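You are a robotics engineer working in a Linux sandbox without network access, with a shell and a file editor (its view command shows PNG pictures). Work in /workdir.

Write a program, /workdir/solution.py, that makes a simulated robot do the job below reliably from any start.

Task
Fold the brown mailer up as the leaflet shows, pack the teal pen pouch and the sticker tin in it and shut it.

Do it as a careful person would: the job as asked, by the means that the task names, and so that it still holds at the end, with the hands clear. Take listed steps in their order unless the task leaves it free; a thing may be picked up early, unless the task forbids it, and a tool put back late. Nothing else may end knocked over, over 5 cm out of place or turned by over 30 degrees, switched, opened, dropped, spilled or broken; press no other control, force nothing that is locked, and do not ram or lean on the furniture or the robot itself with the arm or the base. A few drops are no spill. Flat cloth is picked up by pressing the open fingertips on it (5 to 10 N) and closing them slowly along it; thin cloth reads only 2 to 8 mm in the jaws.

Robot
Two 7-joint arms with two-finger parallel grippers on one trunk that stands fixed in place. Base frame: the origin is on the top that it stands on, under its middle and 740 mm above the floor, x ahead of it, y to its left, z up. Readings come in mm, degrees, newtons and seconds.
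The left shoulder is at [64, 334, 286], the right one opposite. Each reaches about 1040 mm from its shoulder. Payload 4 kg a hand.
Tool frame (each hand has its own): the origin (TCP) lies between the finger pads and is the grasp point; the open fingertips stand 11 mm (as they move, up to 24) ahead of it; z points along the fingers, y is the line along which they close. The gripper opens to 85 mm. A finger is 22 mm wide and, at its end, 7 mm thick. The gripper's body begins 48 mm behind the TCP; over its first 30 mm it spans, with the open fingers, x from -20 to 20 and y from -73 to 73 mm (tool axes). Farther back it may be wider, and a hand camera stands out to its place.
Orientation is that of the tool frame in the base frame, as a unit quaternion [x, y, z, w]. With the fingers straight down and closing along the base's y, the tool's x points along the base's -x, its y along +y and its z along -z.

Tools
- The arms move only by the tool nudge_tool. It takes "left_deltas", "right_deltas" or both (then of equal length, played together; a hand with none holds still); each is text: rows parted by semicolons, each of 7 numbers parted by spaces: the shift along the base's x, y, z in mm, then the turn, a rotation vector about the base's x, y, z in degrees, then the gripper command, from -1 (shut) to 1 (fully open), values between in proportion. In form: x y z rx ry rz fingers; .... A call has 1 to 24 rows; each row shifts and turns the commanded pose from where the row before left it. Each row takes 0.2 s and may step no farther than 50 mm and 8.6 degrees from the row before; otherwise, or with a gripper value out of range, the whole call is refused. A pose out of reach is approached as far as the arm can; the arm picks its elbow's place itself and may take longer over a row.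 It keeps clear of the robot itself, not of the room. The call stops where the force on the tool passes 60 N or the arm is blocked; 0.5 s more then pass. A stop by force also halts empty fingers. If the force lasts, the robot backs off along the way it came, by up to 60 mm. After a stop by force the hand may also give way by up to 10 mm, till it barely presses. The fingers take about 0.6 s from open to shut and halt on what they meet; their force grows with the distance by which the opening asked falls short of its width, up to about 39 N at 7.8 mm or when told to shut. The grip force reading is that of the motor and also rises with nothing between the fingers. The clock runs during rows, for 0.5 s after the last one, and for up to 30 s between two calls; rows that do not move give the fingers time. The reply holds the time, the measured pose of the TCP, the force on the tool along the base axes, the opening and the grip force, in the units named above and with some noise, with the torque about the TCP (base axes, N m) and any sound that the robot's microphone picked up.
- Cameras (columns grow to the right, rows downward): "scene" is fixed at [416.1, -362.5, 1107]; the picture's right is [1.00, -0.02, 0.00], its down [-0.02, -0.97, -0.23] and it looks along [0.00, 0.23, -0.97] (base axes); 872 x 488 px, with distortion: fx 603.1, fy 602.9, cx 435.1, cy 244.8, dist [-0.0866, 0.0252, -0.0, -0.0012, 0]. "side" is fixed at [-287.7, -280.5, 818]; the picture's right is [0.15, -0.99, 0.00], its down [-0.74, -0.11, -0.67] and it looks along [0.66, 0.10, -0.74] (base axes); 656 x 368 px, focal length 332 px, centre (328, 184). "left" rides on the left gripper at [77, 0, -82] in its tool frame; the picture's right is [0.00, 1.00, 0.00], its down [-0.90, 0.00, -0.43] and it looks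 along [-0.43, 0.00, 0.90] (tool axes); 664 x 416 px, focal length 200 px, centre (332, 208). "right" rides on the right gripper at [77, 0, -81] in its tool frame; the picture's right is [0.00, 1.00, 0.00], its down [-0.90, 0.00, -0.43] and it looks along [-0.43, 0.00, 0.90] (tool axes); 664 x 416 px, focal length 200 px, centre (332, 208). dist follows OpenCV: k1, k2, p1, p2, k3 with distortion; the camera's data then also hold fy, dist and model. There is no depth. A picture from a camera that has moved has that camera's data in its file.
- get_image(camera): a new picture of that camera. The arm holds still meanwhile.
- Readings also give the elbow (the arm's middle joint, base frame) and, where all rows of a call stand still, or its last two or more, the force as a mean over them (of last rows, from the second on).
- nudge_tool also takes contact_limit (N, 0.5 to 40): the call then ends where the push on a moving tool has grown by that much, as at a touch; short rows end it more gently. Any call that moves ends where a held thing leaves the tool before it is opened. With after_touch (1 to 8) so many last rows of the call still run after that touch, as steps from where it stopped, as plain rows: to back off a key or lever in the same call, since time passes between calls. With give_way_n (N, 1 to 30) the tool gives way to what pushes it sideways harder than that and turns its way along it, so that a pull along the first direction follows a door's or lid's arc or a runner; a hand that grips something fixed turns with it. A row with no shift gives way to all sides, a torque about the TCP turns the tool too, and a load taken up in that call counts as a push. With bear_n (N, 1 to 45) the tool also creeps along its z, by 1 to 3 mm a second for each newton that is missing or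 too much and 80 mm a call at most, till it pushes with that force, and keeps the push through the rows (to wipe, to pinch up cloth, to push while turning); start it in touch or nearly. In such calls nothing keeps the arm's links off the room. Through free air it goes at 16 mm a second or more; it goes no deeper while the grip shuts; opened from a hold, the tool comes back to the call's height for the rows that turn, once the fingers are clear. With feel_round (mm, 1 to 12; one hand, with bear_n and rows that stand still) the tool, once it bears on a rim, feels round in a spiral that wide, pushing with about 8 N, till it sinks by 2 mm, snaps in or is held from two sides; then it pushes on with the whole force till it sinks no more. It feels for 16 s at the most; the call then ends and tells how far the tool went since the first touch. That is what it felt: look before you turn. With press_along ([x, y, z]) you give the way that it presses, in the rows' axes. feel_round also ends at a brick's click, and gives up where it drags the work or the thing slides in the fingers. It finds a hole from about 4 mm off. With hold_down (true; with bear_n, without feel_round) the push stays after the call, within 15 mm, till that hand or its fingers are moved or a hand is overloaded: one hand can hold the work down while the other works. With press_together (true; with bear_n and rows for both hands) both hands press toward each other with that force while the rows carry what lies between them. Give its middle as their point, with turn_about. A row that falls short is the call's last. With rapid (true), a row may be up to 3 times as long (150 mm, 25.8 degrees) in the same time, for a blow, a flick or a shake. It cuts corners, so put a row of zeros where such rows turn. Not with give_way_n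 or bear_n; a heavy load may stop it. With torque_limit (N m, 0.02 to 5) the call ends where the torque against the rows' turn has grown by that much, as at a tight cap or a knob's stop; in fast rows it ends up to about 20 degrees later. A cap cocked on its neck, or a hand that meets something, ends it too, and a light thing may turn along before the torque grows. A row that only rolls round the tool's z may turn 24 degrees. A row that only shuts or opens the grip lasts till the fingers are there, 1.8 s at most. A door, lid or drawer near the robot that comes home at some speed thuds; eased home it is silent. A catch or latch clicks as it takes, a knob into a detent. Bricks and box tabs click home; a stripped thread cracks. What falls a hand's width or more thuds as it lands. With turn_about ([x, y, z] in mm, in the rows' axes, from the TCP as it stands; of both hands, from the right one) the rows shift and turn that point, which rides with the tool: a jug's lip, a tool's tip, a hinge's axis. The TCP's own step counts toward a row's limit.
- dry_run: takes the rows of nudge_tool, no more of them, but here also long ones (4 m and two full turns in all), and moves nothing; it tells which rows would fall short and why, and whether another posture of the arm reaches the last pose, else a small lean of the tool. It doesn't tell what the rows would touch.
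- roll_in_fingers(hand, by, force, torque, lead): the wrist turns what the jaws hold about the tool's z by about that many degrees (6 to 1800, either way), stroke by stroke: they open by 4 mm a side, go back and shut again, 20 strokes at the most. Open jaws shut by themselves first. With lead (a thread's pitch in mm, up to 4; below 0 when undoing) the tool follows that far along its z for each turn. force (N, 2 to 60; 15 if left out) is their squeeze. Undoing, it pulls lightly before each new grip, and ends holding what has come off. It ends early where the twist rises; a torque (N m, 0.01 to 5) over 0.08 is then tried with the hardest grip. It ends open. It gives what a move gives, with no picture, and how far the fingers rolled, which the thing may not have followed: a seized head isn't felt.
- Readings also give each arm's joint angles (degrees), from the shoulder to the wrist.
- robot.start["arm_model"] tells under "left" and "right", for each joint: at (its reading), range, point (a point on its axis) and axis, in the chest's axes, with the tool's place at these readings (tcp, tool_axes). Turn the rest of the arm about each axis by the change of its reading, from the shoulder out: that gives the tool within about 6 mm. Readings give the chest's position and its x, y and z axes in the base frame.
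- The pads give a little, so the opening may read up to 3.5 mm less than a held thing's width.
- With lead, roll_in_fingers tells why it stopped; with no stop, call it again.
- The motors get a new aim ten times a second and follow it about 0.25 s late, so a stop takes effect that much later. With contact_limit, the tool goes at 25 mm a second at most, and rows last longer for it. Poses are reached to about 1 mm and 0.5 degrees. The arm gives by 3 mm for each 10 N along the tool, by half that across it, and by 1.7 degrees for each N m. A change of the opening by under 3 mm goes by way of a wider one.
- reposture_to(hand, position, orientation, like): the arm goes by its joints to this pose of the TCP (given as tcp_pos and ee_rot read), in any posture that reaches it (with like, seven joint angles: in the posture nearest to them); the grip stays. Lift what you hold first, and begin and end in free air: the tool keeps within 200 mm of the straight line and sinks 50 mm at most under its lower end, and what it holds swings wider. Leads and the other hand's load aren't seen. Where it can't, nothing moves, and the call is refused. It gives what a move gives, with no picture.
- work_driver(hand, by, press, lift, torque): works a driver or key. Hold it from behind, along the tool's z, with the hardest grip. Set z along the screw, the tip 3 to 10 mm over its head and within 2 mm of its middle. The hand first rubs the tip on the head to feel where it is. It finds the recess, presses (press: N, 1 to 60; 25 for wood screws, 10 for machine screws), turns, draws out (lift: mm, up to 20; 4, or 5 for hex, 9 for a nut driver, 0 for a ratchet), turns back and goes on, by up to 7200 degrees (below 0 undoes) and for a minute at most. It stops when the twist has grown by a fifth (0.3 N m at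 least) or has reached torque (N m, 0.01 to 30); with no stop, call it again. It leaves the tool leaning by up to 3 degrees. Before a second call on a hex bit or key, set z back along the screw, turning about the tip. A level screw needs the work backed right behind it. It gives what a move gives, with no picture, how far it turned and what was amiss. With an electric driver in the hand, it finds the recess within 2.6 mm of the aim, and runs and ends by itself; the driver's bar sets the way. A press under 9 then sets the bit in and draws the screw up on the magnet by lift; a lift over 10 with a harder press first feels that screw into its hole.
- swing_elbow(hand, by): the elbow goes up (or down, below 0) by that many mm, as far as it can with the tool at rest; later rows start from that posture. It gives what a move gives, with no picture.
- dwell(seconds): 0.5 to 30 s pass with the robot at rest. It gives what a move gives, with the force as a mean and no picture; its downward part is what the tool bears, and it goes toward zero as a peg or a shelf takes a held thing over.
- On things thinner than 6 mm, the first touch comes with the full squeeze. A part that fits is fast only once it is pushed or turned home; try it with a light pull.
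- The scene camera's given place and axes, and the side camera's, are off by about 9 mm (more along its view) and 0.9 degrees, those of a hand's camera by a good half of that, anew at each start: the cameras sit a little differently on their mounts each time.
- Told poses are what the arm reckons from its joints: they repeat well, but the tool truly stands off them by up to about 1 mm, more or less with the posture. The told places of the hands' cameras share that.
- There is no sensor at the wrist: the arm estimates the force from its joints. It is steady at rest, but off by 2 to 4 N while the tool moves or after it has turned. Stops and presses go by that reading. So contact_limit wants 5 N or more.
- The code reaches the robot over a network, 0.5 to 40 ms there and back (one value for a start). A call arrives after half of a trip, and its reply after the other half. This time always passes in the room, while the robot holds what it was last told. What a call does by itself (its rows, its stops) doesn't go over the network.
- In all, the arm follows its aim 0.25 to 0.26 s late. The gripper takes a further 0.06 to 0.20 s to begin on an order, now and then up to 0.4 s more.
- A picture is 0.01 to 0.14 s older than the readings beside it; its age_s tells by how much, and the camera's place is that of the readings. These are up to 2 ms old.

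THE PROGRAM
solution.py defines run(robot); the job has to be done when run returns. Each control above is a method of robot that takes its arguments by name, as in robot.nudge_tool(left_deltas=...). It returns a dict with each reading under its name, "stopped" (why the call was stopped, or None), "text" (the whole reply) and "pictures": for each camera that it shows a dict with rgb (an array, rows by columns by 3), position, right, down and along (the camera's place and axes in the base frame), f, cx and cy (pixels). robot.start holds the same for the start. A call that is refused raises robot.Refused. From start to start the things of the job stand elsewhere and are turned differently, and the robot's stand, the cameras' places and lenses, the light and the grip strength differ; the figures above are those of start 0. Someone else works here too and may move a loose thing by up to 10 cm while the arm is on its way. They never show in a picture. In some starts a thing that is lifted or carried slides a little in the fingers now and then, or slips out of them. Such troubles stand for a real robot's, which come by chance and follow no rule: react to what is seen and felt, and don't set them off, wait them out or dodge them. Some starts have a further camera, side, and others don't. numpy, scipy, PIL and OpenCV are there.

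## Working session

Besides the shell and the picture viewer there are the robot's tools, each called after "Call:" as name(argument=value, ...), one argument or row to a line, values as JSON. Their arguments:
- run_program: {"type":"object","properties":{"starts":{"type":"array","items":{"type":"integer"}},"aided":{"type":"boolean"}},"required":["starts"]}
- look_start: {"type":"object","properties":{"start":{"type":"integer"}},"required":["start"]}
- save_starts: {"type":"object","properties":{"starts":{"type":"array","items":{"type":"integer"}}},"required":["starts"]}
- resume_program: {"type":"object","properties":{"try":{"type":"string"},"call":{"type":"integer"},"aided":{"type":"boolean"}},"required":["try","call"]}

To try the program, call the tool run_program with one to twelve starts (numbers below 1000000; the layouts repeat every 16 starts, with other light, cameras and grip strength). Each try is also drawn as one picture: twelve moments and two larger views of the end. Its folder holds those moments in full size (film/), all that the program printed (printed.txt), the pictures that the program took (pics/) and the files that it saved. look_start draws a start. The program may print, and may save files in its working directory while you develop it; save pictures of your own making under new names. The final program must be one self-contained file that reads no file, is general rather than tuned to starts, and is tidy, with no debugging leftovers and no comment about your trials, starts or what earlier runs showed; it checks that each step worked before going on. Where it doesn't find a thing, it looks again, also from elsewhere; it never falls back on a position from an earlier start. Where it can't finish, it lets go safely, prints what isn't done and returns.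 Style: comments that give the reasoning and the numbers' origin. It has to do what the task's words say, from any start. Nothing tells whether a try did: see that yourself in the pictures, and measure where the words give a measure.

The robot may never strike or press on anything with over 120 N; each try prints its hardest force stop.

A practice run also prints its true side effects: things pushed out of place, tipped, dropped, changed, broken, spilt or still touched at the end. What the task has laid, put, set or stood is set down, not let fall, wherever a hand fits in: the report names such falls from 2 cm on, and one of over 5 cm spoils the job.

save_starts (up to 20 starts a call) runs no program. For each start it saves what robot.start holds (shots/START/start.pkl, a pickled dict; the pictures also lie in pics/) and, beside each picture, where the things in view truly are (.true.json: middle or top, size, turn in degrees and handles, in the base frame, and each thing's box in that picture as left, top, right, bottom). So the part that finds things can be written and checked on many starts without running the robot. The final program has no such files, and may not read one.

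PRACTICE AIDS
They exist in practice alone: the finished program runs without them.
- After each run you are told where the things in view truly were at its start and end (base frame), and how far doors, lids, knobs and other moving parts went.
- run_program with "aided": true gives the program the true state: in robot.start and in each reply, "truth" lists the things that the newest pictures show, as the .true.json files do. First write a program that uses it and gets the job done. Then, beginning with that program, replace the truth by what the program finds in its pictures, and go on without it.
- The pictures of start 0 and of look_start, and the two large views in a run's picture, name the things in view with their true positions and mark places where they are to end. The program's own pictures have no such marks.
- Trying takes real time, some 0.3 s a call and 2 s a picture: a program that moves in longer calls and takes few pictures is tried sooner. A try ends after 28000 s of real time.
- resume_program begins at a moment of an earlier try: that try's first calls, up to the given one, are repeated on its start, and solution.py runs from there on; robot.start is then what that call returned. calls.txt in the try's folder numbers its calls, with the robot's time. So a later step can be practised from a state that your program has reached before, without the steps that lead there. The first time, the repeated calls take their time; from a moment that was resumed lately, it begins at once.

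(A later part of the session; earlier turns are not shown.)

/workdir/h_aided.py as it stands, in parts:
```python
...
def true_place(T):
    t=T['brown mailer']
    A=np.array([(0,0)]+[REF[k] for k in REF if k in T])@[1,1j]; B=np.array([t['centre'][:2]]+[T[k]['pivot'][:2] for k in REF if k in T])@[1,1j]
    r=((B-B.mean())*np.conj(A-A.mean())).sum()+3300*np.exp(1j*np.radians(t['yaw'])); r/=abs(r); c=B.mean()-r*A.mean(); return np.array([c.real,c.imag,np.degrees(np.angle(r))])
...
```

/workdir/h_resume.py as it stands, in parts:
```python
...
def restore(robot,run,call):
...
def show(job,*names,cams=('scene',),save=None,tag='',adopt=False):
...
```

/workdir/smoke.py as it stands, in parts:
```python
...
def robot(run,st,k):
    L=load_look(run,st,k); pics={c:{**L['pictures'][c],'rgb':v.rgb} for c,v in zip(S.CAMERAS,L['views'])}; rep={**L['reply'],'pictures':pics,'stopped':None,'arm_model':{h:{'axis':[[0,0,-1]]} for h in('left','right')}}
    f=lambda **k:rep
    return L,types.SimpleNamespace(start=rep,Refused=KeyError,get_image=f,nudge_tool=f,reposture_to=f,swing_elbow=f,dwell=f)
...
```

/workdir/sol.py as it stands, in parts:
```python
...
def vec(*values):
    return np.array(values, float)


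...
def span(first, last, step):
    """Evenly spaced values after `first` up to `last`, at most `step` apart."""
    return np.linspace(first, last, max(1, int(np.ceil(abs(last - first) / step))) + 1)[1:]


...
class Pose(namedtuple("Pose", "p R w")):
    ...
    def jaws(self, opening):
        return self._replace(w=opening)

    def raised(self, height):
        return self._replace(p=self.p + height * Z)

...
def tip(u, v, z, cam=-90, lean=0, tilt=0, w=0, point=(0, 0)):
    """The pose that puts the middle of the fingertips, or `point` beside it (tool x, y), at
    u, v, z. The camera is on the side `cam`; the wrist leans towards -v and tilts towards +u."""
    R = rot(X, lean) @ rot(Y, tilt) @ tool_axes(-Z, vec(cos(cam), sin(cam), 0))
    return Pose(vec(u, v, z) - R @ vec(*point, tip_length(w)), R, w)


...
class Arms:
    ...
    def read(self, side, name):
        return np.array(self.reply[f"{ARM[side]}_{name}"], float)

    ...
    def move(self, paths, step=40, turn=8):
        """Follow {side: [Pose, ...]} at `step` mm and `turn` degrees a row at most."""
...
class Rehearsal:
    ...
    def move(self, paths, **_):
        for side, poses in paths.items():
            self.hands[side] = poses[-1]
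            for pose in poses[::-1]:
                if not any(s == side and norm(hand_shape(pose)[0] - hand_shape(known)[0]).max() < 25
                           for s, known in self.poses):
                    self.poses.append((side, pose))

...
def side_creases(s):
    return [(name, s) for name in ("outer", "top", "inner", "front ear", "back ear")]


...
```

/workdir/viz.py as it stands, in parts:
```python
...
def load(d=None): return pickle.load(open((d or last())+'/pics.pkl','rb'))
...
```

```bash
cd /workdir && cat src/50_plan.py; cat h_aided.py h_resume.py; cat lg lo tr.py
```

```text
# ---------------------------------------------------------------------------- planning

def squeeze(margin, wanted):
    """The cost of a small margin: nothing at `wanted` or more, 1 when none is left."""
    return np.maximum(1 - margin / wanted, 0) ** 3


def least_gap(centres, radii, balls):
    """The least distance from the balls (..., n) to the balls (x, y, z, radius)."""
    gaps = norm(centres[..., None, :] - balls[:, :3]) - balls[:, 3]
    return (gaps.min(-1) - radii).min(-1)


def thinned(points):
    """The outermost point in each cell of a coarse grid."""
    points = points[np.argsort(-norm(points[:, :2]))]
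    cells = np.c_[points[:, :2] // 25, np.digitize(points[:, 2], (4, 40))]
    return points[np.unique(cells, axis=0, return_index=True)[1]]


def arm_line(side, centres):
    """Points along the links of an arm whose hand has these ball centres."""
    wrist = centres[..., -1, :]
    elbow = upright_elbow(side, wrist)
    return np.concatenate([centres[..., -5:-1, :], np.linspace(wrist, elbow, 5, axis=-2),
                           np.linspace(elbow, SHOULDER[side], 6, axis=-2)], -2)


def crossing(poses, places):
    """The cost of the two arms coming near each other, with their hands at {side: pose}."""
    left, right = (arm_line(side, placed(hand_shape(poses[side])[0], places)) for side in SIDES)
    distance = norm(left[:, :, None] - right[:, None])
    distance[:, :5, :5] = np.inf  # the hands' own gap doesn't depend on the place
    return squeeze(distance.min((1, 2)) - 105, 30)


def arm_balls(side, pose):
    """Balls that cover an arm with its hand at `pose` and its elbow up."""
    centres, radii = hand_shape(pose)
    links = arm_line(side, centres)[4:]
    return np.vstack([np.c_[centres, radii], np.c_[links, np.full(len(links), 55)]])


class Room:
    """What stays put: the table, the walls, the leaflet and the robot's trunk."""

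    def __init__(self, views):
        self.edges = find_table(views)
        self.leaflet, _ = find_leaflet(views, self.on_table)

    def on_table(self, points):
        """How far inside the table's edges points are."""
        return np.min([limit - points[..., :2] @ outward for outward, limit, _ in self.edges], 0)

    def wall_gap(self, points):
        return np.min([limit + (0 if wall else 1000) - points[..., :2] @ outward
                       for outward, limit, wall in self.edges], 0)

    def gap(self, points):
        """How far points are from anything that stays put, the table top apart."""
        near = local(points, self.leaflet)
        stand = norm(np.maximum(abs(near - LEAFLET_HALF * Z) - LEAFLET_HALF, 0))
        face = (LEAFLET_FRONT + LEAFLET_SLOPE * near[..., 2] - near[..., 1]) * 0.89
        z = points[..., 2]
        # The trunk's foot hovers: flat card slides under it.
        trunk = norm(points[..., :2]) - np.select([z < 4, z < 200], [-1000, 47], 25)
        columns = [norm(points[..., :2] - SHOULDER[side][:2]) - 47 for side in SIDES]
        return np.min([self.wall_gap(points), np.maximum(stand, face) - 5, trunk, *columns], 0)

    def strain(self, side, centres, radii):
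        """How near an arm is to its limits or to the room (see `squeeze`), for hands given by
        their balls (..., n). The joints' limits are those of the arm model: the elbow keeps
        the wrist 243 from the shoulder, the wrist bends by 117 and rolls by 175. A straight
        wrist is avoided too, since the elbow swings out wide there."""
        wrist = centres[..., -1, :]
        fingers = unit(centres[..., -2, :] - wrist)
        camera = unit(centres[..., 8, :] - centres[..., 9, :])
        forearm = unit(wrist - upright_elbow(side, wrist))
        along = (forearm * fingers).sum(-1)
        bend = atan2(norm(np.cross(forearm, fingers)), along)
        outward = forearm - along[..., None] * fingers
        roll = atan2(norm(np.cross(outward, camera)), (outward * camera).sum(-1))
        reach = norm(wrist - SHOULDER[side])
        links = np.linspace(SHOULDER[side][:2], wrist[..., :2], 10)  # as seen from above
        return (squeeze(reach - 245, 60) + squeeze(730 - reach, 50) + squeeze(117 - bend, 10)
                + squeeze(bend, 20) + squeeze(170 - roll, 30) + squeeze(norm(links).min(0) - 80, 30)
                + squeeze(norm(links - SHOULDER[-side][:2]).min(0) - 130, 120)
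                + squeeze((self.gap(centres) - radii).min(-1), 30))

    def strain_at(self, side, pose, places):
        """`strain` for a pose in the frame of a thing, for each of the thing's places."""
        centres, radii = hand_shape(pose)
        return self.strain(side, placed(centres, places), radii)

    def misfit(self, card, places):
        """The cost of places for the box: `card` must be clear of the room, and the middle
        line of the floor, on which the hands press, well on the table."""
        middle = placed([(-90, 0, 0), (90, 0, 0)], places)
        return (squeeze(self.gap(placed(card, places)).min(-1), 20)
                + squeeze(self.on_table(middle).min(-1) - 20, 40))

    def slide_path(self, card, start, goal):
        """Places, about 12 mm apart, along which the box can slide from start to goal: straight,
        or by way of the best of many places in between."""
        scale = vec(1, 1, 3)  # a degree moves the blank's rim by about 3 mm
        goal = np.r_[goal[:2], start[2] + wrap(goal[2] - start[2])]
        offsets = np.arange(-160, 161, 40)
        vias = (start + goal) / 2 + grid(offsets, offsets, np.arange(-60, 61, 15))
        parts = np.linspace(0, 1, 11)[1:, None, None]
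        ways = np.concatenate([start + parts * (vias - start), vias + parts * (goal - vias)])
        cost = (squeeze(self.gap(placed(card, ways)).min(-1), 15)
                + squeeze(self.on_table(placed([card.mean(0)], ways))[..., 0] - 20, 30)).sum(0)
        via = vias[np.argmin(cost + (norm((vias - start) * scale) + norm((goal - vias) * scale)) / 200)]
        return np.array([start] + [a + part * (b - a) for a, b in ((start, via), (via, goal))
                                   for part in span(0, 1, 12 / (norm((b - a) * scale) + 1))])

    def route(self, side, start, goal, others, load=None):
        """Poses that take a hand through free air from start to goal, clear of the balls `others`.
        Ways over several heights and with several detours are compared. A `load` (balls in
        the tool frame) is also kept low and over the table, in case it slips."""
        def swing(z):
            return rot(np.cross(-Z, z), atan2(norm(z[:2]), -z[2]))

        def yaw(pose):
            """Counted so that the camera never turns past its own shoulder, the last joint's stop."""
            heading = atan2(*(pose.drawn(HAND).p - SHOULDER[side])[1::-1])
            return heading + wrap(atan2(*(pose.R[:, 0] @ swing(pose.R[:, 2]))[1::-1]) - heading)

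        first, last = yaw(start), yaw(goal)
        turning = abs(last - first) + 60 * norm(goal.R[:, 2] - start.R[:, 2])
        parts = span(0, 1, 1 / max(6, turning / 7.5, norm(goal.p - start.p) / 36))
        turns = [swing((1 - k) * start.R[:, 2] + k * goal.R[:, 2]) @ rot(Z, first + k * (last - first))
                 @ tool_axes(-Z, X) for k in parts]
        opening = start.w if load is not None else min(start.w, goal.w)

        def way(height, detour):
            a, b = (pose.raised(max(0, height - pose.p[2])) for pose in (start, goal))
            rise, fall = a.p[2] - start.p[2], b.p[2] - goal.p[2]
            return ([start.raised(z) for z in span(0, rise, 36) if rise]
                    + [Pose(a.p + k * (b.p - a.p) + aside, R, opening)
                       for k, aside, R in zip(parts, detour, turns)]
                    + [goal.raised(z) for z in span(fall, 0, 36)])

        def length(poses):
            return norm(np.diff([pose.p for pose in [start] + poses], axis=0)).sum() / 400

        # Detours are bulges to six sides, and the swing around the arm's own column.
        detours = [np.outer(sin(180 * parts), far * vec(cos(a), sin(a), 0))
                   for far, a in [(0, 0), *grid((70, 170), range(0, 360, 60))]]
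        a, b = (complex(*(pose.p - SHOULDER[side])[:2]) for pose in (start, goal))
        for wider in (1, 1.3):
            arc = a ** (1 - parts) * b ** parts * wider ** sin(180 * parts) - (a + parts * (b - a))
            detours.append(np.c_[arc.real, arc.imag, 0 * parts])
        best = np.inf, None
        for poses in sorted((way(height, detour) for height in (0, 90, 130, 180, 240, 300, 360)
                             for detour in detours), key=length):
            if length(poses) >= best[0]:
                break
            centres, radii = map(np.array, zip(*map(hand_shape, poses)))
            cost = self.strain(side, centres, radii) + 3 * squeeze(least_gap(centres, radii, others), 15)
            cost += squeeze(least_gap(arm_line(side, centres)[:, 5:], 45, others), 15)
            if load is not None:
                carried = np.array([pose.p + load[:, :3] @ pose.R.T for pose in poses])
                cost += squeeze(least_gap(carried, load[:, 3], others) + 10, 15)
                cost += squeeze((self.gap(carried) - load[:, 3]).min(1), 20)
                cost += np.minimum(squeeze(self.on_table(carried).min(1) - 20, 40), 1)
            best = min(best, (length(poses) + cost.sum(), poses), key=lambda found: found[0])
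        return best[1]


class Rehearsal:
    """Stands in for the Job while a stage is run dry, and notes the room that it takes."""

    def __init__(self, stage, side, folds):
        self.folds, self.locked = dict(folds), set()
        self.hands, self.poses, self.pairs = {}, [], []
        self.card = thinned(box_edges(folds))
        stage.work(self, side)

    def move(self, paths, **_):
        for side, poses in paths.items():
            self.hands[side] = poses[-1]
            for pose in poses[::-1]:
                if not any(s == side and norm(hand_shape(pose)[0] - hand_shape(known)[0]).max() < 25
                           for s, known in self.poses):
                    self.poses.append((side, pose))

    def reach(self, poses, *_):
        self.move({side: [pose] for side, pose in poses.items()})
        self.wait()

    pinch = reach

    def press(self, side, pose, _):
        self.move({side: [pose]})

    def let_go(self, sides, distance=70):
        self.move({side: [self.hands[side].drawn(distance)] for side in sides})

    def wait(self, *_):
        self.pairs.append(dict(self.hands))

    pack = wait

    def listen(self):
        return 2

    def overhangs(self, _):
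        return False

    def measure(self, guesses=({},)):
        self.expect(guesses[0])

    def expect(self, folds):
        before = dict(self.folds)
        for part in (0.1, 0.5, 1):
            self.folds.update({name: before[name] + part * (folds[name] - before[name]) for name in folds})
            self.card = thinned(np.vstack([self.card, box_edges(self.folds)]))

    def cost(self, room, places):
        """The stage's cost for each place of the box; facing the robot squarely is preferred."""
        if len(places) > 500:  # in parts, to save memory
            return np.concatenate([self.cost(room, part) for part in np.array_split(places, 2)])
        cost = room.misfit(self.card, places) + (wrap(places[:, 2] - 90) / 150) ** 2
        fit = cost < 3
        cost[fit] += np.max([room.strain_at(side, pose, places[fit]) for side, pose in self.poses]
                            + [crossing(pair, places[fit]) for pair in self.pairs], 0)
        return np.where(fit, cost, 1000)

    def footprint(self):
        """Balls for all that comes low enough to touch a thing lying on the table."""
        hands = [np.column_stack(hand_shape(pose)) for _, pose in self.poses]
        balls = np.vstack([np.c_[self.card, np.zeros(len(self.card))], *hands])
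        return balls[balls[:, 2] - balls[:, 3] < 40]




import sys,pickle,time,traceback
sys.path.insert(0,'/workdir')
np.set_printoptions(precision=1,suppress=True,linewidth=190)
TN={'front':'front wall','back':'back wall','lid':'lid','tuck':'tuck flap'}
for s_,n_ in ((1,'right'),(-1,'left')):
    for a_,b_ in {'front ear':'front ear','back ear':'back ear','wing':'lid wing','outer':'outer wall','top':'wall top','inner':'inner wall'}.items(): TN[a_,s_]=n_+' '+b_
REF={'back wall':(0,56.6),'front wall':(0,-56.6),'left outer wall':(-98.3,0),'right outer wall':(98.3,0)}
def short(n): return n if isinstance(n,str) else ''.join(w[0] for w in n[0].split())+'+-'[n[1]<0]
def true_place(T):
    t=T['brown mailer']
    A=np.array([(0,0)]+[REF[k] for k in REF if k in T])@[1,1j]; B=np.array([t['centre'][:2]]+[T[k]['pivot'][:2] for k in REF if k in T])@[1,1j]
    r=((B-B.mean())*np.conj(A-A.mean())).sum()+3300*np.exp(1j*np.radians(t['yaw'])); r/=abs(r); c=B.mean()-r*A.mean(); return np.array([c.real,c.imag,np.degrees(np.angle(r))])
class Spy:
    "logs calls and collects truth"
    def __init__(s,robot): s.r=robot; s.start=robot.start; s.Refused=robot.Refused; s.T={}; s.n=0; s.f=open('log.txt','w'); s.job=None; s.pics={}; SPY.append(s)
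    def __getattr__(s,name):
        def call(**kw):
            r=getattr(s.r,name)(**kw); s.n+=1
            if name=='get_image':
                for t in r.get('truth',[]): s.T[t['name'].replace('brown mailer ','')]=t
                p=dict(r['pictures'][kw['camera']]); p['rgb']=cv2.imencode('.png',p['rgb'],[cv2.IMWRITE_PNG_COMPRESSION,1])[1]; s.pics[kw['camera']]=p
            else:
                fr=[f for f in traceback.extract_stack()[:-1] if f.name not in('move','send','work','run','call','wait')and 'solution' in f.filename]
                line='%d %.0fs %s'%(s.n,r['clock'],'>'.join(f.name for f in fr[-2:])+(' '+name if name!='nudge_tool' else ''))
                pl=s.job.place if s.job.place is not None else np.zeros(3)
                for sd,h in ARM.items():
                    R=Rotation.from_quat(r[h+'_ee_rot']).as_matrix(); p=np.array(r[h+'_tcp_pos'])+R[:,2]*tip_length(min(85,r[h+'_width']))
                    line+=' %s%s[%.0f %.0f %.0f] F[%.0f %.0f %.0f] w%.0f'%(h[0],'*' if h+'_deltas' in kw else '',*local(p,pl),*(np.array(r[h+'_wrist_force'])@rot(Z,pl[2])),r[h+'_width'])
                for k,v in r.items():
                    if v and not(k in('text','clock','truth','pictures') or k.startswith(('left_','right_','chest')) or 'joints allow' in k or 'so far' in k): line+=' | %s: %s'%(k[:40],str(v)[:110])
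                s.log(line)
            return r
        return call
    def log(s,*a): print(*a,file=s.f,flush=True)
class Dev(Job):
    looks=0
    def look(self):
        self.robot.T={}; views=Job.look(self); self.looks+=1
        rec=dict(pictures=dict(self.robot.pics),reply={k:v for k,v in self.arms.reply.items() if k not in('pictures','truth')},T=self.robot.T,place=self.place,folds=dict(self.folds),errors=self.mounts.errors,colours=self.colours,n=self.robot.n,
                 by='>'.join(f.name for f in traceback.extract_stack()[-4:-1]),stage=self.todo[0].name if self.todo else 'end')
        pickle.dump(rec,open('look%02d.pkl'%self.looks,'wb')); return views
    def measure(self,*a,**k):
        before=self.place
        try: Job.measure(self,*a,**k)
        finally:
            T=self.robot.T; tf={k:T[n]['now'] for k,n in TN.items() if n in T}; last=getattr(self,'last',FLAT); self.last={**last,**tf}; t=T.get('brown mailer')
            self.robot.log('LOOK',self.looks,self.place.round().astype(int),'moved %.0f'%apart(self.place,before),*(['err',self.place-true_place(T)]+['tilt',t['tilt'],t['centre'][2]]*(t['tilt']>0 or t['centre'][2]>2) if t else []),
              ' '.join('%s=%.0f(%.0f)'%(short(k),tf[k],self.folds[k]) for k in tf if abs(tf[k]-last[k])>2.5 or abs(tf[k]-self.folds[k])>8) if T else ' '.join('%s=(%.0f)'%(short(k),self.folds[k]) for k in (a[0] if a else ())))
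    def sight(self,thing,how):
        place=self.things[thing]; got=how(self,thing); t=self.robot.T.get({POUCH:'teal pen pouch',TIN:'sticker tin'}[thing]); p=self.things[thing]
        if not got or norm((p-place)[:2])>8 or t and (t['tilt']>2 or norm(p[:2]-t['centre'][:2])>6): self.robot.log('SIGHT',self.looks,thing.name,got,'expected',place,'seen',p,'true',t and (t['centre'],t['yaw'],t['tilt']))
        return got
    def spot(self,thing): return self.sight(thing,Job.spot)
    def search(self,thing): return self.sight(thing,Job.search)
    def take_stock(self,views):
        s=Job.take_stock(self,views); self.robot.log('STOCK %.2f'%s,self.place,*self.things.values()); return s
    def prepare(self):
        st=self.todo[0]; self.robot.log('=====',st.name); self.tries=getattr(self,'tries',[])+[st.name]
        if self.tries.count(st.name)>3: raise SystemError('third try')
        pickle.dump((self.robot.n,{k:v for k,v in vars(self).items() if k in('colours','place','folds')},vars(self.room),vars(self.mounts),{t.name:p for t,p in self.things.items()},[t.name for t in self.packed],len(self.todo)),open('state%03d.pkl'%self.robot.n,'wb'))
        return Job.prepare(self)
    def plan(self):
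        p=Job.plan(self); self.robot.log('PLAN',' '.join('%+d'%s+(str(q.astype(int)) if i==0 or apart(q,p[i-1][2])>0 else '') for i,(_,s,q) in enumerate(p))); return p
    def transfer(self,thing,h):
        self.robot.log('TRANSFER',thing.name[-5:],'%.1f'%h.cost,h.side,'y%.0f lean%.0f'%(h.grasp.p[1],atan2(h.grasp.R[1,2],-h.grasp.R[2,2])),h.source.astype(int),h.target.astype(int)); Job.transfer(self,thing,h)
import builtins
SPY=[]
def print(*a,**k):
    if SPY and not k and sys._getframe(1).f_code.co_name in('transfer','perform','roll_side'): SPY[0].log('TROUBLE',*a); a=(SPY[0].n,str(a[0])[:110])
    builtins.print(*a,**k)
def run(robot):
    spy=Spy(robot); job=spy.job=Dev(spy)
    try: job.work(); print('DONE',job.arms.reply['clock'])
    except Exception as e: print('FAIL',job.todo[0].name,spy.n,repr(e)); spy.log(traceback.format_exc())


import glob,os
def restore(robot,run,call):
    "a Dev job in the state of an earlier try"
    spy=Spy(robot); spy.n=call; job=spy.job=Dev(spy); d='/workdir/runs/'+run
    f=[f for f in sorted(glob.glob(d+'/state*.pkl')) if int(f[-7:-4])<=call][-1]
    n,vs,room,mounts,things,packed,left=pickle.load(open(f,'rb'))
    vars(job).update(vs); job.room=Room.__new__(Room); vars(job.room).update(room); vars(job.mounts).update(mounts)
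    by={t.name:t for t in (POUCH,TIN)}; job.things={by[k]:v for k,v in things.items()}; job.packed=[by[k] for k in packed]; job.todo=STAGES[len(STAGES)-left:]
    job.locked={s for s in SIDES if job.folds['inner',s]==90}
    for s in SIDES:
        if job.arms.read(s,'width')<13: job.arms.aim[s]=job.arms.aim[s].jaws(0)
    return job
def show(job,*names,cams=('scene',),save=None,tag='',adopt=False):
    "print true creases"
    spy=job.robot; spy.T={}
    for c in cams:
        r=spy.get_image(camera=c)
        if save is not None: cv2.imwrite('x%s_%s.png'%(save,c),r['pictures'][c]['rgb'][...,::-1])
    T=spy.T
    if adopt:
        job.place=true_place(T); job.folds.update({k:T[n]['now'] for k,n in TN.items() if n in T})
    print(spy.n,tag,' '.join('%s=%s'%(short(k),'%.0f'%T[TN[k]]['now'] if TN[k] in T else '?') for k in names),open('log.txt').read().strip().split('\n')[-1].split(' ',3)[-1][:150])
def verbose(job,names,cams):
    "print the true creases after every move"
    move=job.move
    def m(*a,**k): move(*a,**k); show(job,*names,cams=cams)
    job.move=m
#!/bin/bash
# lg RUN START [pattern|a,b] : overview or call range
f=$(ls -d /workdir/runs/*$1_start$2)/log.txt
if [ -z "$3" ]; then grep -E "^[A-Z=]|\|" $f | cut -c1-${W:-200}; else awk -v a=$3 -v b=$4 '$1+0>0{n=$1+0} n>=a&&n<=b' $f | cut -c1-${W:-230}; fi
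#!/bin/bash
# lo RUN START: compact overview (only looks with news)
python3 - "$@" <<'P'
import sys,glob,re
for st in sys.argv[2:]:
    f=glob.glob('/workdir/runs/*%s_start%s/log.txt'%(sys.argv[1],st))[0]; n=0; out='#### %s'%st
    for l in open(f):
        l=l.rstrip()
        m=re.match(r'(\d+) \d+s (\S*)',l)
        if m:
            n=m[1]
            if '|' in l: out+=' {%s %s}'%(n,l.split('|',1)[1].replace('stopped: stopped in','').replace('heard:','').strip()[:60])
        elif l.startswith('====='): out+='\n%s %s:'%(n,l[6:].replace('fold the ',''))
        elif l.startswith('LOOK'):
            m=re.match(r'LOOK (\d+) \[(.*?)\] moved (\d+) (?:err \[(.*?)\])?(.*)',l+' '); e=[float(x) for x in (m[4] or '0').split()]
            if m[5].strip() or int(m[3])>4 or max(map(abs,e))>2: out+=' L%s%s%s %s;'%(m[1],' mv'+m[3] if int(m[3])>4 else '',' ERR%s'%e if max(map(abs,e))>2 else '',m[5].strip())
        elif l.startswith(('TROUBLE','SIGHT','TRANSFER')): out+='\n    '+re.sub(r'\s+',' ',l).replace('.0','').replace('. ',' ')[:170]
    print(out)
P
"tr.py RUN func first,last : the moving hand's trace in each visit of a function"
import sys,glob,re
run,fn,a,b=sys.argv[1],sys.argv[2],*map(int,sys.argv[3].split(','))
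for f in sorted(glob.glob(f'/workdir/runs/{run}_start*/log.txt')):
    seq=[]; err=''
    for l in list(open(f))+['x x x']:
        if l[0].isdigit() and fn in l.split()[2]: seq.append(l); continue
        if seq:
            h=re.search(r' ([lr])\*',seq[min(a,len(seq)-1)])[1]
            print(f.split('start')[1][:-8],seq[0].split()[0],h,err,' | '.join(re.search(h+r'\*?\[(.*?w\d+)',s)[1].replace('] F[',' F').replace(']','') for s in seq[a:b+1]),''.join(seq).count('click')*'C'); seq=[]
        m=re.search(r'err (\[.*?\])',l)
        if m: err=re.sub(r'\s+',' ',m[1])
```

```bash
cd /workdir && W=170 ./lg 040 11 250 282; cat x.py; python3 tr.py 040 lock_side 1,4
```

```text
252 422s lift_flap>sweep l*[247 7 0] F[-2 -1 -0] w0 r[-93 -7 29] F[-0 -3 12] w10
253 423s lift_flap>sweep l*[241 7 0] F[9 -2 6] w0 r[-94 -8 29] F[-4 -2 10] w10
254 425s lift_flap>sweep l*[206 -0 53] F[-1 -1 -0] w0 r[-95 -8 29] F[-4 -4 10] w10
255 427s bend_side>lift_flap l*[246 -3 76] F[-2 -3 -2] w0 r[-95 -8 29] F[-3 -4 13] w10
LOOK 34 [ 323 -163   99] moved 2 err [-1.3 -2.  -0.6] i+=16(0)
259 428s lift_flap>sweep l*[247 7 0] F[-2 -2 -1] w0 r[-93 -7 29] F[-2 -2 10] w10
260 430s lift_flap>sweep l*[239 7 0] F[7 -3 4] w0 r[-94 -7 29] F[-4 -4 12] w10
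261 432s lift_flap>sweep l*[202 0 51] F[-0 -1 -0] w0 r[-94 -7 29] F[-4 -3 10] w10
262 437s roll_side>bend_side l*[59 1 44] F[-3 -3 3] w0 r[-94 -7 29] F[-3 -4 11] w10
263 440s roll_side>bend_side l*[178 -5 154] F[-3 -2 -0] w85 r[-93 -7 29] F[-2 -4 9] w10
LOOK 35 [ 323 -163   99] moved 1 err [-0.8 -1.9 -0.6] t+=46(48) i+=19(14)
267 444s roll_side>lock_side l*[196 -4 56] F[-3 -2 -1] w58 r[-93 -6 29] F[-1 -4 8] w10
268 447s roll_side>lock_side l*[79 -4 55] F[-2 -2 0] w58 r[-93 -6 29] F[-0 -3 13] w10
269 451s roll_side>lock_side l*[77 -6 32] F[-0 -2 2] w49 r[-93 -6 29] F[0 -4 11] w10
270 453s roll_side>lock_side l*[91 -7 17] F[-4 -3 7] w22 r[-94 -6 29] F[-0 -4 10] w10
271 455s roll_side>lock_side l*[93 -7 18] F[-1 -3 -1] w18 r[-94 -6 29] F[-0 -4 10] w10
272 456s roll_side>lock_side l*[95 -7 11] F[-4 -1 0] w37 r[-93 -6 29] F[-0 -4 13] w10
273 457s roll_side>lock_side l*[95 -6 78] F[-2 -3 -1] w36 r[-93 -6 29] F[0 -5 12] w10
274 458s lock_side>press l*[93 -6 77] F[-3 -2 0] w0 r[-93 -6 29] F[0 -3 12] w10
275 460s lock_side>press l*[87 -6 67] F[-1 1 27] w0 r[-93 -6 29] F[-0 -4 11] w10
276 461s roll_side>lock_side l*[93 -6 140] F[-3 -2 -1] w0 r[-93 -6 29] F[0 -3 9] w10
LOOK 36 [ 323 -162  100] moved 1 err [-0.9 -2.4 -0.5] t+=52(46) i+=46(52)
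280 464s roll_side>lock_side l*[197 -4 56] F[-2 -2 -0] w58 r[-93 -6 29] F[-0 -4 7] w10
281 466s roll_side>lock_side l*[80 -4 55] F[-0 -2 0] w58 r[-93 -6 29] F[-0 -4 12] w10
282 470s roll_side>lock_side l*[74 -6 38] F[-5 -0 9] w56 r[-94 -6 29] F[-1 -3 9] w10
def run(robot):
    spy=Spy(robot); job=spy.job=Dev(spy); job.survey(); NM={POUCH:'teal pen pouch',TIN:'sticker tin'}
    def held(thing,side):
        spy.T={}; r=spy.get_image(camera=ARM[side]); t=spy.T.get(NM[thing]); p=job.arms.pose(side)
        out.append('%s w%.0f t%s'%(((np.array(t['centre'])-p.p)@p.R).round().astype(int) if t else None,p.w,t and t['tilt']))
        Job.check_held(job,thing,side)
    job.check_held=held
    for k in range(2):
        for thing in (POUCH,TIN):
            out=[]
            try:
                here=np.r_[job.things[thing][:2],0,70][None]
                job.transfer(thing,*job.best_parking(thing,here)[1:],0)
            except Trouble as e:
                out.append(str(e)[:90]); job.let_go(SIDES); job.go(OVERVIEWS[0]); job.find(thing)
            print(thing.name[-3:],spy.n,*out)
1 167 r [-2.6 2. -0.1] -80 -4 55 F0 -2 1 w58 | -77 -7 32 F-0 -1 3 w49 | -97 -8 15 F-6 -4 12 w10 | -97 -8 15 F-1 -2 -1 w10 CC
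1 222 l [ 0.1 -1.4 0. ] 80 -3 55 F6 2 -1 w58 | 78 -5 32 F5 3 4 w49 | 97 -5 14 F5 5 8 w9 | 97 -5 14 F1 2 0 w10 CC
109 173 r [-2.7 -2.1 0.1] -79 -2 55 F-4 -3 -0 w58 | -76 -5 32 F-0 -5 -1 w49 | -94 -5 15 F2 -1 6 w9 | -94 -5 14 F-1 -4 -4 w9 CC
109 229 l [-0.5 -0.6 -0.2] 79 -3 55 F4 3 -3 w58 | 77 -5 32 F5 3 -3 w49 | 95 -5 15 F4 2 8 w9 | 95 -5 14 F3 5 -2 w9 CC
11 212 r [-0.6 -1.9 0.4] -80 -4 55 F-0 -5 0 w58 | -77 -8 32 F0 -4 2 w49 | -96 -8 15 F-0 -1 10 w9 | -96 -8 15 F0 -2 0 w10 CC
11 267 l [-0.8 -1.9 -0.6] 79 -4 55 F-2 -2 0 w58 | 77 -6 32 F-0 -2 2 w49 | 91 -7 17 F-4 -3 7 w22 | 93 -7 18 F-1 -3 -1 w18 
11 280 l [-0.9 -2.4 -0.5] 80 -4 55 F-0 -2 0 w58 | 74 -6 38 F-5 -0 9 w56 | 97 -6 9 F0 -4 -1 w10 | 97 -6 10 F0 -3 -1 w9 
11 293 l [-1. -2.1 0. ] 80 -3 54 F-1 -3 1 w58 | 78 -6 30 F-2 -2 0 w48 | 96 -6 10 F-1 -3 -0 w9 | 96 -6 10 F-1 -2 -0 w9 
11 306 l [-1.1 -2.2 -0.1] 81 -4 53 F-1 -3 -1 w58 | 78 -6 29 F-2 -2 -1 w48 | 96 -6 9 F-1 -2 -0 w9 | 96 -6 9 F-1 -2 -0 w9 
11 319 l [-1.3 -2.8 0. ] 81 -4 52 F-1 -2 0 w58 | 79 -6 29 F-1 -2 -0 w48 | 97 -7 8 F0 -3 0 w9 | 97 -7 9 F-0 -3 -2 w9 
11 350 l [-0.3 -1.8 0.2] 80 -2 55 F-1 -3 1 w58 | 77 -4 31 F-2 -3 1 w48 | 91 -5 11 F-1 -2 -1 w16 | 95 -5 12 F0 -2 -0 w9 
11 364 l [-1. -2.2 0.2] 78 -2 56 F-1 -2 1 w58 | 77 -4 33 F1 -3 2 w49 | 96 -5 13 F2 -2 4 w9 | 96 -5 12 F2 -2 2 w9 
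11 377 l [-1. -2.2 -0. ] 80 -2 55 F-1 -3 -1 w58 | 78 -4 31 F-2 -2 0 w48 | 97 -4 12 F-0 -3 -1 w9 | 97 -4 12 F-4 -3 -2 w9 
11 390 l [-1.3 -2.5 -0.1] 80 -1 55 F0 -4 1 w58 | 78 -4 31 F-2 -3 1 w49 | 97 -5 11 F-2 -3 -0 w9 | 97 -5 10 F-1 -2 -1 w9 
11 403 l [-0.9 -2.8 -0.2] 81 -2 54 F-1 -2 1 w58 | 78 -4 30 F-2 -2 -0 w49 | 97 -4 10 F-1 -3 -0 w9 | 97 -5 10 F-2 -3 -1 w9 
11 416 l [-0.8 -2.7 -0.4] 81 -1 53 F-1 -2 -1 w58 | 78 -4 29 F-1 -2 -1 w49 | 98 -4 10 F-0 -3 -2 w10 | 98 -4 10 F1 -2 -1 w9 
11 448 l [-0.7 -1.9 0.2] 80 -3 55 F-2 -2 -0 w58 | 78 -6 32 F-2 -2 -1 w49 | 96 -5 11 F-3 -4 -2 w9 | 96 -5 11 F-2 -3 -1 w9 
11 461 l [-1. -1.9 0.1] 81 -3 55 F-1 -3 -0 w58 | 78 -5 34 F1 -1 1 w60 | 84 -6 26 F-17 -2 11 w56 | 83 -6 26 F-4 -2 -2 w57 
111 196 l [ 0.1 1.1 -0. ] 80 -3 55 F-1 -1 -3 w58 | 76 -5 31 F-0 1 -0 w48 | 96 -6 15 F1 1 7 w9 | 96 -5 15 F-1 2 -3 w10 CC
111 251 r [-0. 1.1 -0. ] -80 -3 55 F1 -5 4 w58 | -77 -5 30 F-1 -5 4 w48 | -95 -5 12 F4 -4 8 w9 | -95 -5 12 F3 -4 3 w14 CC
2 244 l [-2.1 -2.3 0.2] 79 -2 54 F4 -6 -6 w58 | 77 -5 31 F5 -8 -3 w49 | 90 -6 18 F-6 -5 12 w25 | 92 -7 19 F4 -7 -4 w19 
2 257 l [-1.5 -1.5 0.1] 80 -3 54 F5 -7 -4 w59 | 77 -5 30 F2 -9 -4 w47 | 96 -6 13 F3 -8 3 w10 | 96 -6 13 F3 -8 -5 w10 CC
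2 299 r [-1.5 0.1 -0.2] -79 -2 54 F-5 2 1 w58 | -75 -6 31 F-4 5 5 w49 | -90 -5 16 F-2 3 8 w20 | -93 -5 16 F-8 3 4 w9 CC
5 165 r [ 0.6 -0.3 0.1] -80 -2 55 F-1 -1 4 w58 | -77 -4 32 F2 -2 7 w49 | -95 -5 15 F2 0 14 w9 | -96 -5 15 F3 -1 4 w9 CC
5 220 l [ 1.7 -0.1 0.6] 80 -3 54 F2 3 -2 w58 | 77 -5 31 F2 3 -1 w49 | 96 -6 14 F4 6 6 w10 | 96 -6 14 F2 5 -4 w14 CC
6 192 l [ 0.5 -0.5 0. ] 81 -3 55 F-3 1 -0 w58 | 78 -5 31 F-3 -1 1 w49 | 95 -6 14 F-5 1 6 w9 | 95 -6 14 F-4 -0 -1 w9 CC
6 247 r [ 0.7 -1.4 -0.2] -79 -3 54 F-1 -2 -3 w58 | -76 -5 31 F1 -1 -1 w49 | -94 -6 13 F1 -0 6 w9 | -94 -5 13 F2 -1 -3 w9 CC
8 210 l [-3.4 0.2 -0.5] 79 -4 54 F-3 3 2 w58 | 77 -7 32 F-1 2 6 w49 | 92 -9 18 F-6 5 23 w20 | 95 -10 20 F3 -1 1 w10 CC
8 265 r [-1. 0.5 0.1] -79 -3 55 F-5 1 -0 w58 | -77 -5 32 F-3 -2 1 w49 | -95 -6 16 F-5 2 11 w9 | -96 -6 16 F-2 -0 -1 w9 CC
9 196 r [-2.6 0.4 0.3] -80 -2 55 F3 -1 -2 w58 | -77 -5 31 F5 0 0 w49 | -91 -6 18 F8 1 15 w22 | -94 -7 18 F-2 -1 -1 w13 
9 209 r [-2.8 1.9 0.7] -81 -2 54 F3 -0 -2 w59 | -78 -5 30 F2 -2 1 w48 | -96 -5 12 F2 -2 6 w10 | -96 -5 11 F5 -2 -0 w10 CC
9 265 l [-0.3 -2.3 -0.1] 81 -2 54 F4 1 3 w58 | 78 -5 32 F5 -1 4 w49 | 98 -5 14 F6 2 10 w9 | 98 -5 14 F2 3 1 w10 CC
```

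```bash
cd /workdir && cat > x.py <<'E'
def run(robot):
    job=restore(robot,'040_start11',266); s=1
    names=side_creases(s)+['front','back']
    show(job,*names,cams=('scene','right','left'),save=0)
    job.place=true_place(job.robot.T)+vec(-0.8,-1.9,-0.6)
    job.arms.aim[-1]=job.arms.aim[-1].raised(-3)
    def fork(u, z, w, tilt=0):
        return tip(s * u, -5, z, lean=8, tilt=s * tilt, w=w, point=(0, s * w / 2))
    job.move({s: [fork(170, 140, 58, 15), fork(170, 66, 58, 20)]})
    job.move({s: [fork(120, 76, 58, 35), fork(56, 72, 58, 35)]}, step=10)
    show(job,*names,cams=('right',),save=1)
    job.move({s: [fork(55, 50, 52, 15), fork(53, 32, 48)]}, step=5.5, turn=3)
    show(job,*names,cams=('right','left'),save=2)
    for k,u in enumerate(span(54, 90, 4)):
        job.move({s: [fork(u, max(12, 80 - 0.9 * u), 101 - u)]})
        show(job,*names,cams=('right','left'),save=3+k)
    job.move({s:[fork(90, 12, 10).jaws(0)]})
    show(job,*names,cams=('right','left'),save=20)
E
./mk h_aided.py h_resume.py x.py; ls runs | tail -3
```

```text
040_start6
040_start8
040_start9
```

Call:
resume_program(
  try="040_start11",
  call=266,
  aided=true,
)

```text
start 11: the program ran to its end; ended at 465 s after 41 calls; force stops 0; side effects: order box right side is still touched; order box right inner is still touched; order box left side is still touched; order box left inner is still touched; picture: runs/041_start11/film.png
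truly, at the start (base frame, mm): brown mailer middle [254.0, -154.0, 2.0], turned 115.0 degrees; teal pen pouch middle [228.0, -517.0, 11.0], turned -48.0 degrees; brown mailer inside top [250.0, -155.0, 3.0], turned 115.0 degrees; sticker tin middle [145.0, 171.0, 9.0], turned 133.0 degrees; brown mailer front wall middle [333.0, -117.0, 2.0], turned to 0.0 degrees (shut 90.0, open 0.0); brown mailer right front ear middle [282.0, -8.0, 2.0], turned to -0.0 degrees (shut 90.0, open 0.0); brown mailer left front ear middle [382.0, -226.0, 2.0], turned to -0.0 degrees (shut 90.0, open 0.0); brown mailer right outer wall middle [199.0, -36.0, 2.0], turned to -0.0 degrees (shut 90.0, open 0.0); brown mailer right wall top middle [184.0, -4.0, 2.0], turned to 0.0 degrees (shut 90.0, open 0.0); brown mailer right inner wall middle [170.0, 27.0, 2.0], turned to 0.0 degrees (shut 90.0, open 0.0); brown mailer left outer wall middle [308.0, -272.0, 2.0], turned to -0.0 degrees (shut 90.0, open 0.0); brown mailer back wall middle [173.0, -191.0, 2.0], turned to -0.0 degrees (shut 90.0, open 0.0); brown mailer right back ear middle [125.0, -81.0, 2.0], turned to 0.0 degrees (shut 90.0, open 0.0); brown mailer left wall top middle [323.0, -303.0, 2.0], turned to 0.0 degrees (shut 90.0, open 0.0); brown mailer left inner wall middle [337.0, -334.0, 2.0], turned to 0.0 degrees (shut 90.0, open 0.0); brown mailer left back ear middle [225.0, -299.0, 2.0], turned to 0.0 degrees (shut 90.0, open 0.0)
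truly, at the end (base frame, mm): brown mailer middle [324.0, -161.0, 2.0], turned 100.0 degrees; teal pen pouch middle [228.0, -517.0, 11.0], turned -48.0 degrees; brown mailer inside top [320.0, -162.0, 3.0], turned 100.0 degrees; sticker tin middle [325.0, -575.0, 9.0], turned -165.0 degrees; brown mailer right inner wall middle [308.0, -71.0, 36.0], turned to 109.1 degrees (shut 90.0, open 0.0); brown mailer right outer wall middle [307.0, -64.0, 33.0], turned to 90.1 degrees (shut 90.0, open 0.0); brown mailer left wall top middle [341.0, -254.0, 64.0], turned to 92.9 degrees (shut 90.0, open 0.0); brown mailer left outer wall middle [341.0, -258.0, 33.0], turned to 90.2 degrees (shut 90.0, open 0.0); brown mailer left inner wall middle [340.0, -251.0, 33.0], turned to 87.5 degrees (shut 90.0, open 0.0); brown mailer right front ear middle [339.0, -62.0, 32.0], turned to 89.7 degrees (shut 90.0, open 0.0); brown mailer right wall top middle [308.0, -68.0, 66.0], turned to 71.0 degrees (shut 90.0, open 0.0); brown mailer left front ear middle [372.0, -249.0, 32.0], turned to 89.7 degrees (shut 90.0, open 0.0); brown mailer right back ear middle [274.0, -73.0, 34.0], turned to 89.7 degrees (shut 90.0, open 0.0); brown mailer left back ear middle [307.0, -261.0, 34.0], turned to 89.7 degrees (shut 90.0, open 0.0); brown mailer left lid wing middle [276.0, -281.0, 119.0], turned to 0.1 degrees (shut 90.0, open 0.0); brown mailer front wall middle [380.0, -151.0, 33.0], turned to 89.5 degrees (shut 90.0, open 0.0)
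truly, parts that move: brown mailer front wall turns from 90 (shut) to 0 (open) degrees: 0 at the start, -0.1 to 147.4 on the way, 89.5 at the end; brown mailer right front ear turns from 90 (shut) to 0 (open) degrees: -0 at the start, -29.6 to 149 on the way, 89.7 at the end; brown mailer left front ear turns from 90 (shut) to 0 (open) degrees: -0 at the start, -29.6 to 151 on the way, 89.7 at the end; brown mailer right outer wall turns from 90 (shut) to 0 (open) degrees: -0 at the start, -0 to 90.1 on the way, 90.1 at the end; brown mailer right wall top turns from 90 (shut) to 0 (open) degrees: 0 at the start, -1.5 to 93.4 on the way, 71 at the end; brown mailer right inner wall turns from 90 (shut) to 0 (open) degrees: 0 at the start, 0 to 109.1 on the way, 109.1 at the end; brown mailer left outer wall turns from 90 (shut) to 0 (open) degrees: -0 at the start, -0.1 to 90.3 on the way, 90.2 at the end; brown mailer back wall turns from 90 (shut) to 0 (open) degrees: -0 at the start, -0 to 88.6 on the way, 84.6 at the end
269  o+=? t+=46 i+=19 fe+=? be+=? front=90 back=85 
272  o+=89 t+=64 i+=24 fe+=89 be+=89 front=? back=? l*[80 -3 55] F[-2 -2 1] w58 r[-93 -6 29] F[-0 -3 14] w10
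275  o+=90 t+=93 i+=38 fe+=90 be+=90 front=90 back=? l*[78 -6 32] F[-1 -2 1] w49 r[-93 -6 29] F[-0 -3 12] w10
279  o+=89 t+=93 i+=44 fe+=90 be+=91 front=90 back=? l*[80 -5 28] F[-1 -3 -0] w44 r*[-93 -6 29] F[0 -2 10] w10
282  o+=90 t+=92 i+=51 fe+=90 be+=92 front=90 back=? l*[81 -4 25] F[-2 -4 2] w40 r[-95 -7 29] F[-1 -3 9] w10
286  o+=89 t+=93 i+=56 fe+=90 be+=91 front=90 back=? l*[83 -5 22] F[-2 -1 2] w35 r*[-95 -7 29] F[-3 -3 11] w10
289  o+=89 t+=93 i+=62 fe+=90 be+=91 front=90 back=? l*[86 -6 18] F[-3 -1 3] w31 r[-95 -7 29] F[-3 -4 11] w10
292  o+=89 t+=93 i+=67 fe+=89 be+=90 front=90 back=? l*[87 -5 14] F[-4 -3 1] w28 r[-94 -7 29] F[-3 -2 9] w10
295  o+=89 t+=92 i+=72 fe+=89 be+=89 front=90 back=? l*[89 -5 14] F[-4 -3 2] w25 r[-94 -7 29] F[-2 -3 11] w10
298  o+=89 t+=86 i+=79 fe+=89 be+=89 front=90 back=? l*[90 -5 14] F[-4 -3 2] w23 r[-94 -7 29] F[-2 -3 11] w10
301  o+=89 t+=76 i+=94 fe+=90 be+=89 front=90 back=? l*[93 -5 14] F[-4 -4 4] w18 r[-94 -7 29] F[-1 -4 9] w10
304  o+=89 t+=72 i+=101 fe+=90 be+=89 front=90 back=? l*[94 -5 15] F[-5 -4 4] w16 r[-94 -7 29] F[-1 -4 9] w10
307  o+=90 t+=71 i+=109 fe+=90 be+=90 front=90 back=? l*[97 -6 14] F[-1 -4 6] w10 r[-94 -7 29] F[-1 -3 8] w10
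```

```bash
cd /workdir && python3 -c "
import cv2,numpy as np
d='runs/041_start11/'
ims=[cv2.imread(d+'x%d_%s.png'%(k,c)) for k in (2,8,20) for c in ('left',)]
ims=[cv2.resize(i[100:330,230:440],None,fx=2.2,fy=2.2) for i in ims]
cv2.imwrite('v/a.png',np.hstack(ims))"
```

```text
(no output)
```

View /workdir/v/a.png

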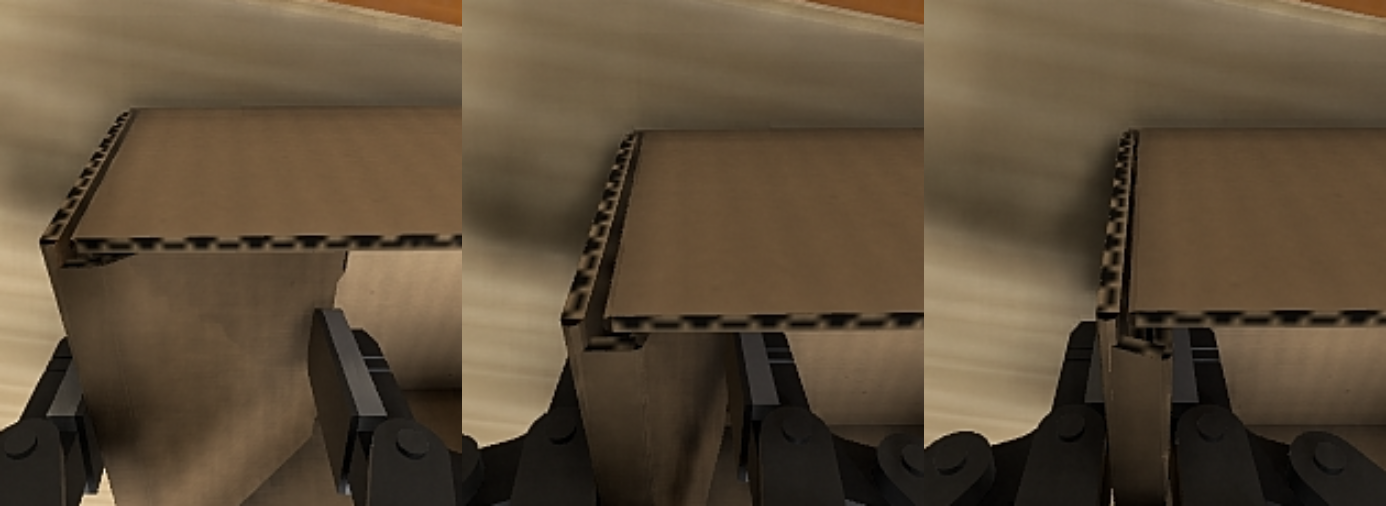

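```bash
cd /workdir && cat > x.py <<'E'
def run(robot):
    job=restore(robot,'040_start11',266); s=1
    names=side_creases(s)[:3]
    import pickle
    job.place=pickle.load(open('/workdir/runs/040_start11/look36.pkl','rb'))['place']
    def fork(u, z, w, tilt=0):
        return tip(s * u, -5, z, lean=8, tilt=s * tilt, w=w, point=(0, s * w / 2))
    job.move({s: [fork(170, 140, 58, 15), fork(170, 66, 58, 20)]})
    job.move({s: [fork(120, 76, 58, 35), fork(56, 72, 58, 35)]}, step=10)
    job.move({s: [fork(55, 50, 52, 15), fork(53, 32, 48)]}, step=5.5, turn=3)
    job.move({s: [fork(u, max(12, 80 - 0.9 * u), 101 - u) for u in span(54, 90, 4)]
              + [fork(90, 12, 10).jaws(0)]})
    show(job,*names,cams=('right','left'),save=2)
    for k in range(4):
        w=float(job.arms.read(s,'width'))+5
        job.move({s:[fork(101-w,13,w)]})
        show(job,*names,cams=('right','left'))
        job.move({s:[fork(90, 15, 10).jaws(0)]})
        show(job,*names,cams=('right','left'))
E
./mk h_aided.py h_resume.py x.py
```

```text
(no output)
```

Call:
resume_program(
  try="040_start11",
  call=266,
  aided=true,
)

```text
start 11: the program ran to its end; ended at 463 s after 30 calls; force stops 0; side effects: order box right side is still touched; order box right inner is still touched; order box left side is still touched; order box left inner is still touched; picture: runs/042_start11/film.png
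truly, at the start (base frame, mm): brown mailer middle [254.0, -154.0, 2.0], turned 115.0 degrees; teal pen pouch middle [228.0, -517.0, 11.0], turned -48.0 degrees; brown mailer inside top [250.0, -155.0, 3.0], turned 115.0 degrees; sticker tin middle [145.0, 171.0, 9.0], turned 133.0 degrees; brown mailer front wall middle [333.0, -117.0, 2.0], turned to 0.0 degrees (shut 90.0, open 0.0); brown mailer right front ear middle [282.0, -8.0, 2.0], turned to -0.0 degrees (shut 90.0, open 0.0); brown mailer left front ear middle [382.0, -226.0, 2.0], turned to -0.0 degrees (shut 90.0, open 0.0); brown mailer right outer wall middle [199.0, -36.0, 2.0], turned to -0.0 degrees (shut 90.0, open 0.0); brown mailer right wall top middle [184.0, -4.0, 2.0], turned to 0.0 degrees (shut 90.0, open 0.0); brown mailer right inner wall middle [170.0, 27.0, 2.0], turned to 0.0 degrees (shut 90.0, open 0.0); brown mailer left outer wall middle [308.0, -272.0, 2.0], turned to -0.0 degrees (shut 90.0, open 0.0); brown mailer back wall middle [173.0, -191.0, 2.0], turned to -0.0 degrees (shut 90.0, open 0.0); brown mailer right back ear middle [125.0, -81.0, 2.0], turned to 0.0 degrees (shut 90.0, open 0.0); brown mailer left wall top middle [323.0, -303.0, 2.0], turned to 0.0 degrees (shut 90.0, open 0.0); brown mailer left inner wall middle [337.0, -334.0, 2.0], turned to 0.0 degrees (shut 90.0, open 0.0); brown mailer left back ear middle [225.0, -299.0, 2.0], turned to 0.0 degrees (shut 90.0, open 0.0)
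truly, at the end (base frame, mm): brown mailer middle [324.0, -161.0, 2.0], turned 100.0 degrees; teal pen pouch middle [228.0, -517.0, 11.0], turned -48.0 degrees; brown mailer inside top [320.0, -161.0, 4.0], turned 100.0 degrees; sticker tin middle [325.0, -575.0, 9.0], turned -165.0 degrees; brown mailer right inner wall middle [309.0, -70.0, 36.0], turned to 102.1 degrees (shut 90.0, open 0.0); brown mailer right outer wall middle [308.0, -64.0, 34.0], turned to 89.9 degrees (shut 90.0, open 0.0); brown mailer left wall top middle [340.0, -254.0, 64.0], turned to 93.0 degrees (shut 90.0, open 0.0); brown mailer left outer wall middle [341.0, -258.0, 33.0], turned to 90.3 degrees (shut 90.0, open 0.0); brown mailer left inner wall middle [340.0, -251.0, 33.0], turned to 87.5 degrees (shut 90.0, open 0.0); brown mailer right front ear middle [340.0, -62.0, 33.0], turned to 89.5 degrees (shut 90.0, open 0.0); brown mailer right wall top middle [309.0, -67.0, 66.0], turned to 78.2 degrees (shut 90.0, open 0.0); brown mailer left front ear middle [372.0, -249.0, 32.0], turned to 89.8 degrees (shut 90.0, open 0.0); brown mailer right back ear middle [275.0, -73.0, 35.0], turned to 89.5 degrees (shut 90.0, open 0.0); brown mailer left back ear middle [306.0, -260.0, 34.0], turned to 89.9 degrees (shut 90.0, open 0.0); brown mailer left lid wing middle [276.0, -281.0, 119.0], turned to 0.1 degrees (shut 90.0, open 0.0); brown mailer front wall middle [380.0, -151.0, 33.0], turned to 89.5 degrees (shut 90.0, open 0.0)
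truly, parts that move: brown mailer front wall turns from 90 (shut) to 0 (open) degrees: 0 at the start, 0 to 89.5 on the way, 89.5 at the end; brown mailer right front ear turns from 90 (shut) to 0 (open) degrees: -0 at the start, -0 to 89.6 on the way, 89.5 at the end; brown mailer left front ear turns from 90 (shut) to 0 (open) degrees: -0 at the start, -0 to 89.8 on the way, 89.8 at the end; brown mailer right outer wall turns from 90 (shut) to 0 (open) degrees: -0 at the start, -0 to 90.1 on the way, 89.9 at the end; brown mailer right wall top turns from 90 (shut) to 0 (open) degrees: 0 at the start, 0 to 92.7 on the way, 78.2 at the end; brown mailer right inner wall turns from 90 (shut) to 0 (open) degrees: 0 at the start, 0 to 108.9 on the way, 102.1 at the end; brown mailer left outer wall turns from 90 (shut) to 0 (open) degrees: -0 at the start, -0 to 90.3 on the way, 90.3 at the end; brown mailer back wall turns from 90 (shut) to 0 (open) degrees: -0 at the start, -0 to 84.6 on the way, 84.6 at the end
272  o+=89 t+=85 i+=81 l*[92 -7 17] F[-7 -2 8] w22 r[-93 -6 29] F[0 -4 10] w10
275  o+=90 t+=87 i+=75 l*[89 -6 12] F[-2 -3 -1] w27 r[-93 -6 29] F[0 -4 10] w10
278  o+=90 t+=71 i+=109 l*[98 -7 14] F[1 -2 -1] w9 r[-93 -7 29] F[1 -4 11] w10
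281  o+=90 t+=76 i+=103 l*[95 -7 12] F[-1 -1 1] w15 r[-93 -7 29] F[1 -4 10] w10
284  o+=90 t+=76 i+=104 l*[97 -7 13] F[1 -2 -1] w9 r[-93 -7 29] F[-1 -4 10] w10
287  o+=90 t+=77 i+=102 l*[95 -7 12] F[-3 -3 -1] w14 r[-93 -7 29] F[-1 -3 11] w10
290  o+=90 t+=78 i+=103 l*[97 -7 13] F[0 -3 -2] w9 r[-93 -7 29] F[-1 -4 10] w10
293  o+=90 t+=78 i+=101 l*[95 -6 12] F[-2 -4 -1] w14 r[-93 -7 29] F[-0 -5 10] w10
296  o+=90 t+=78 i+=102 l*[97 -6 13] F[1 -4 -1] w10 r[-93 -7 29] F[-1 -4 10] w10
```

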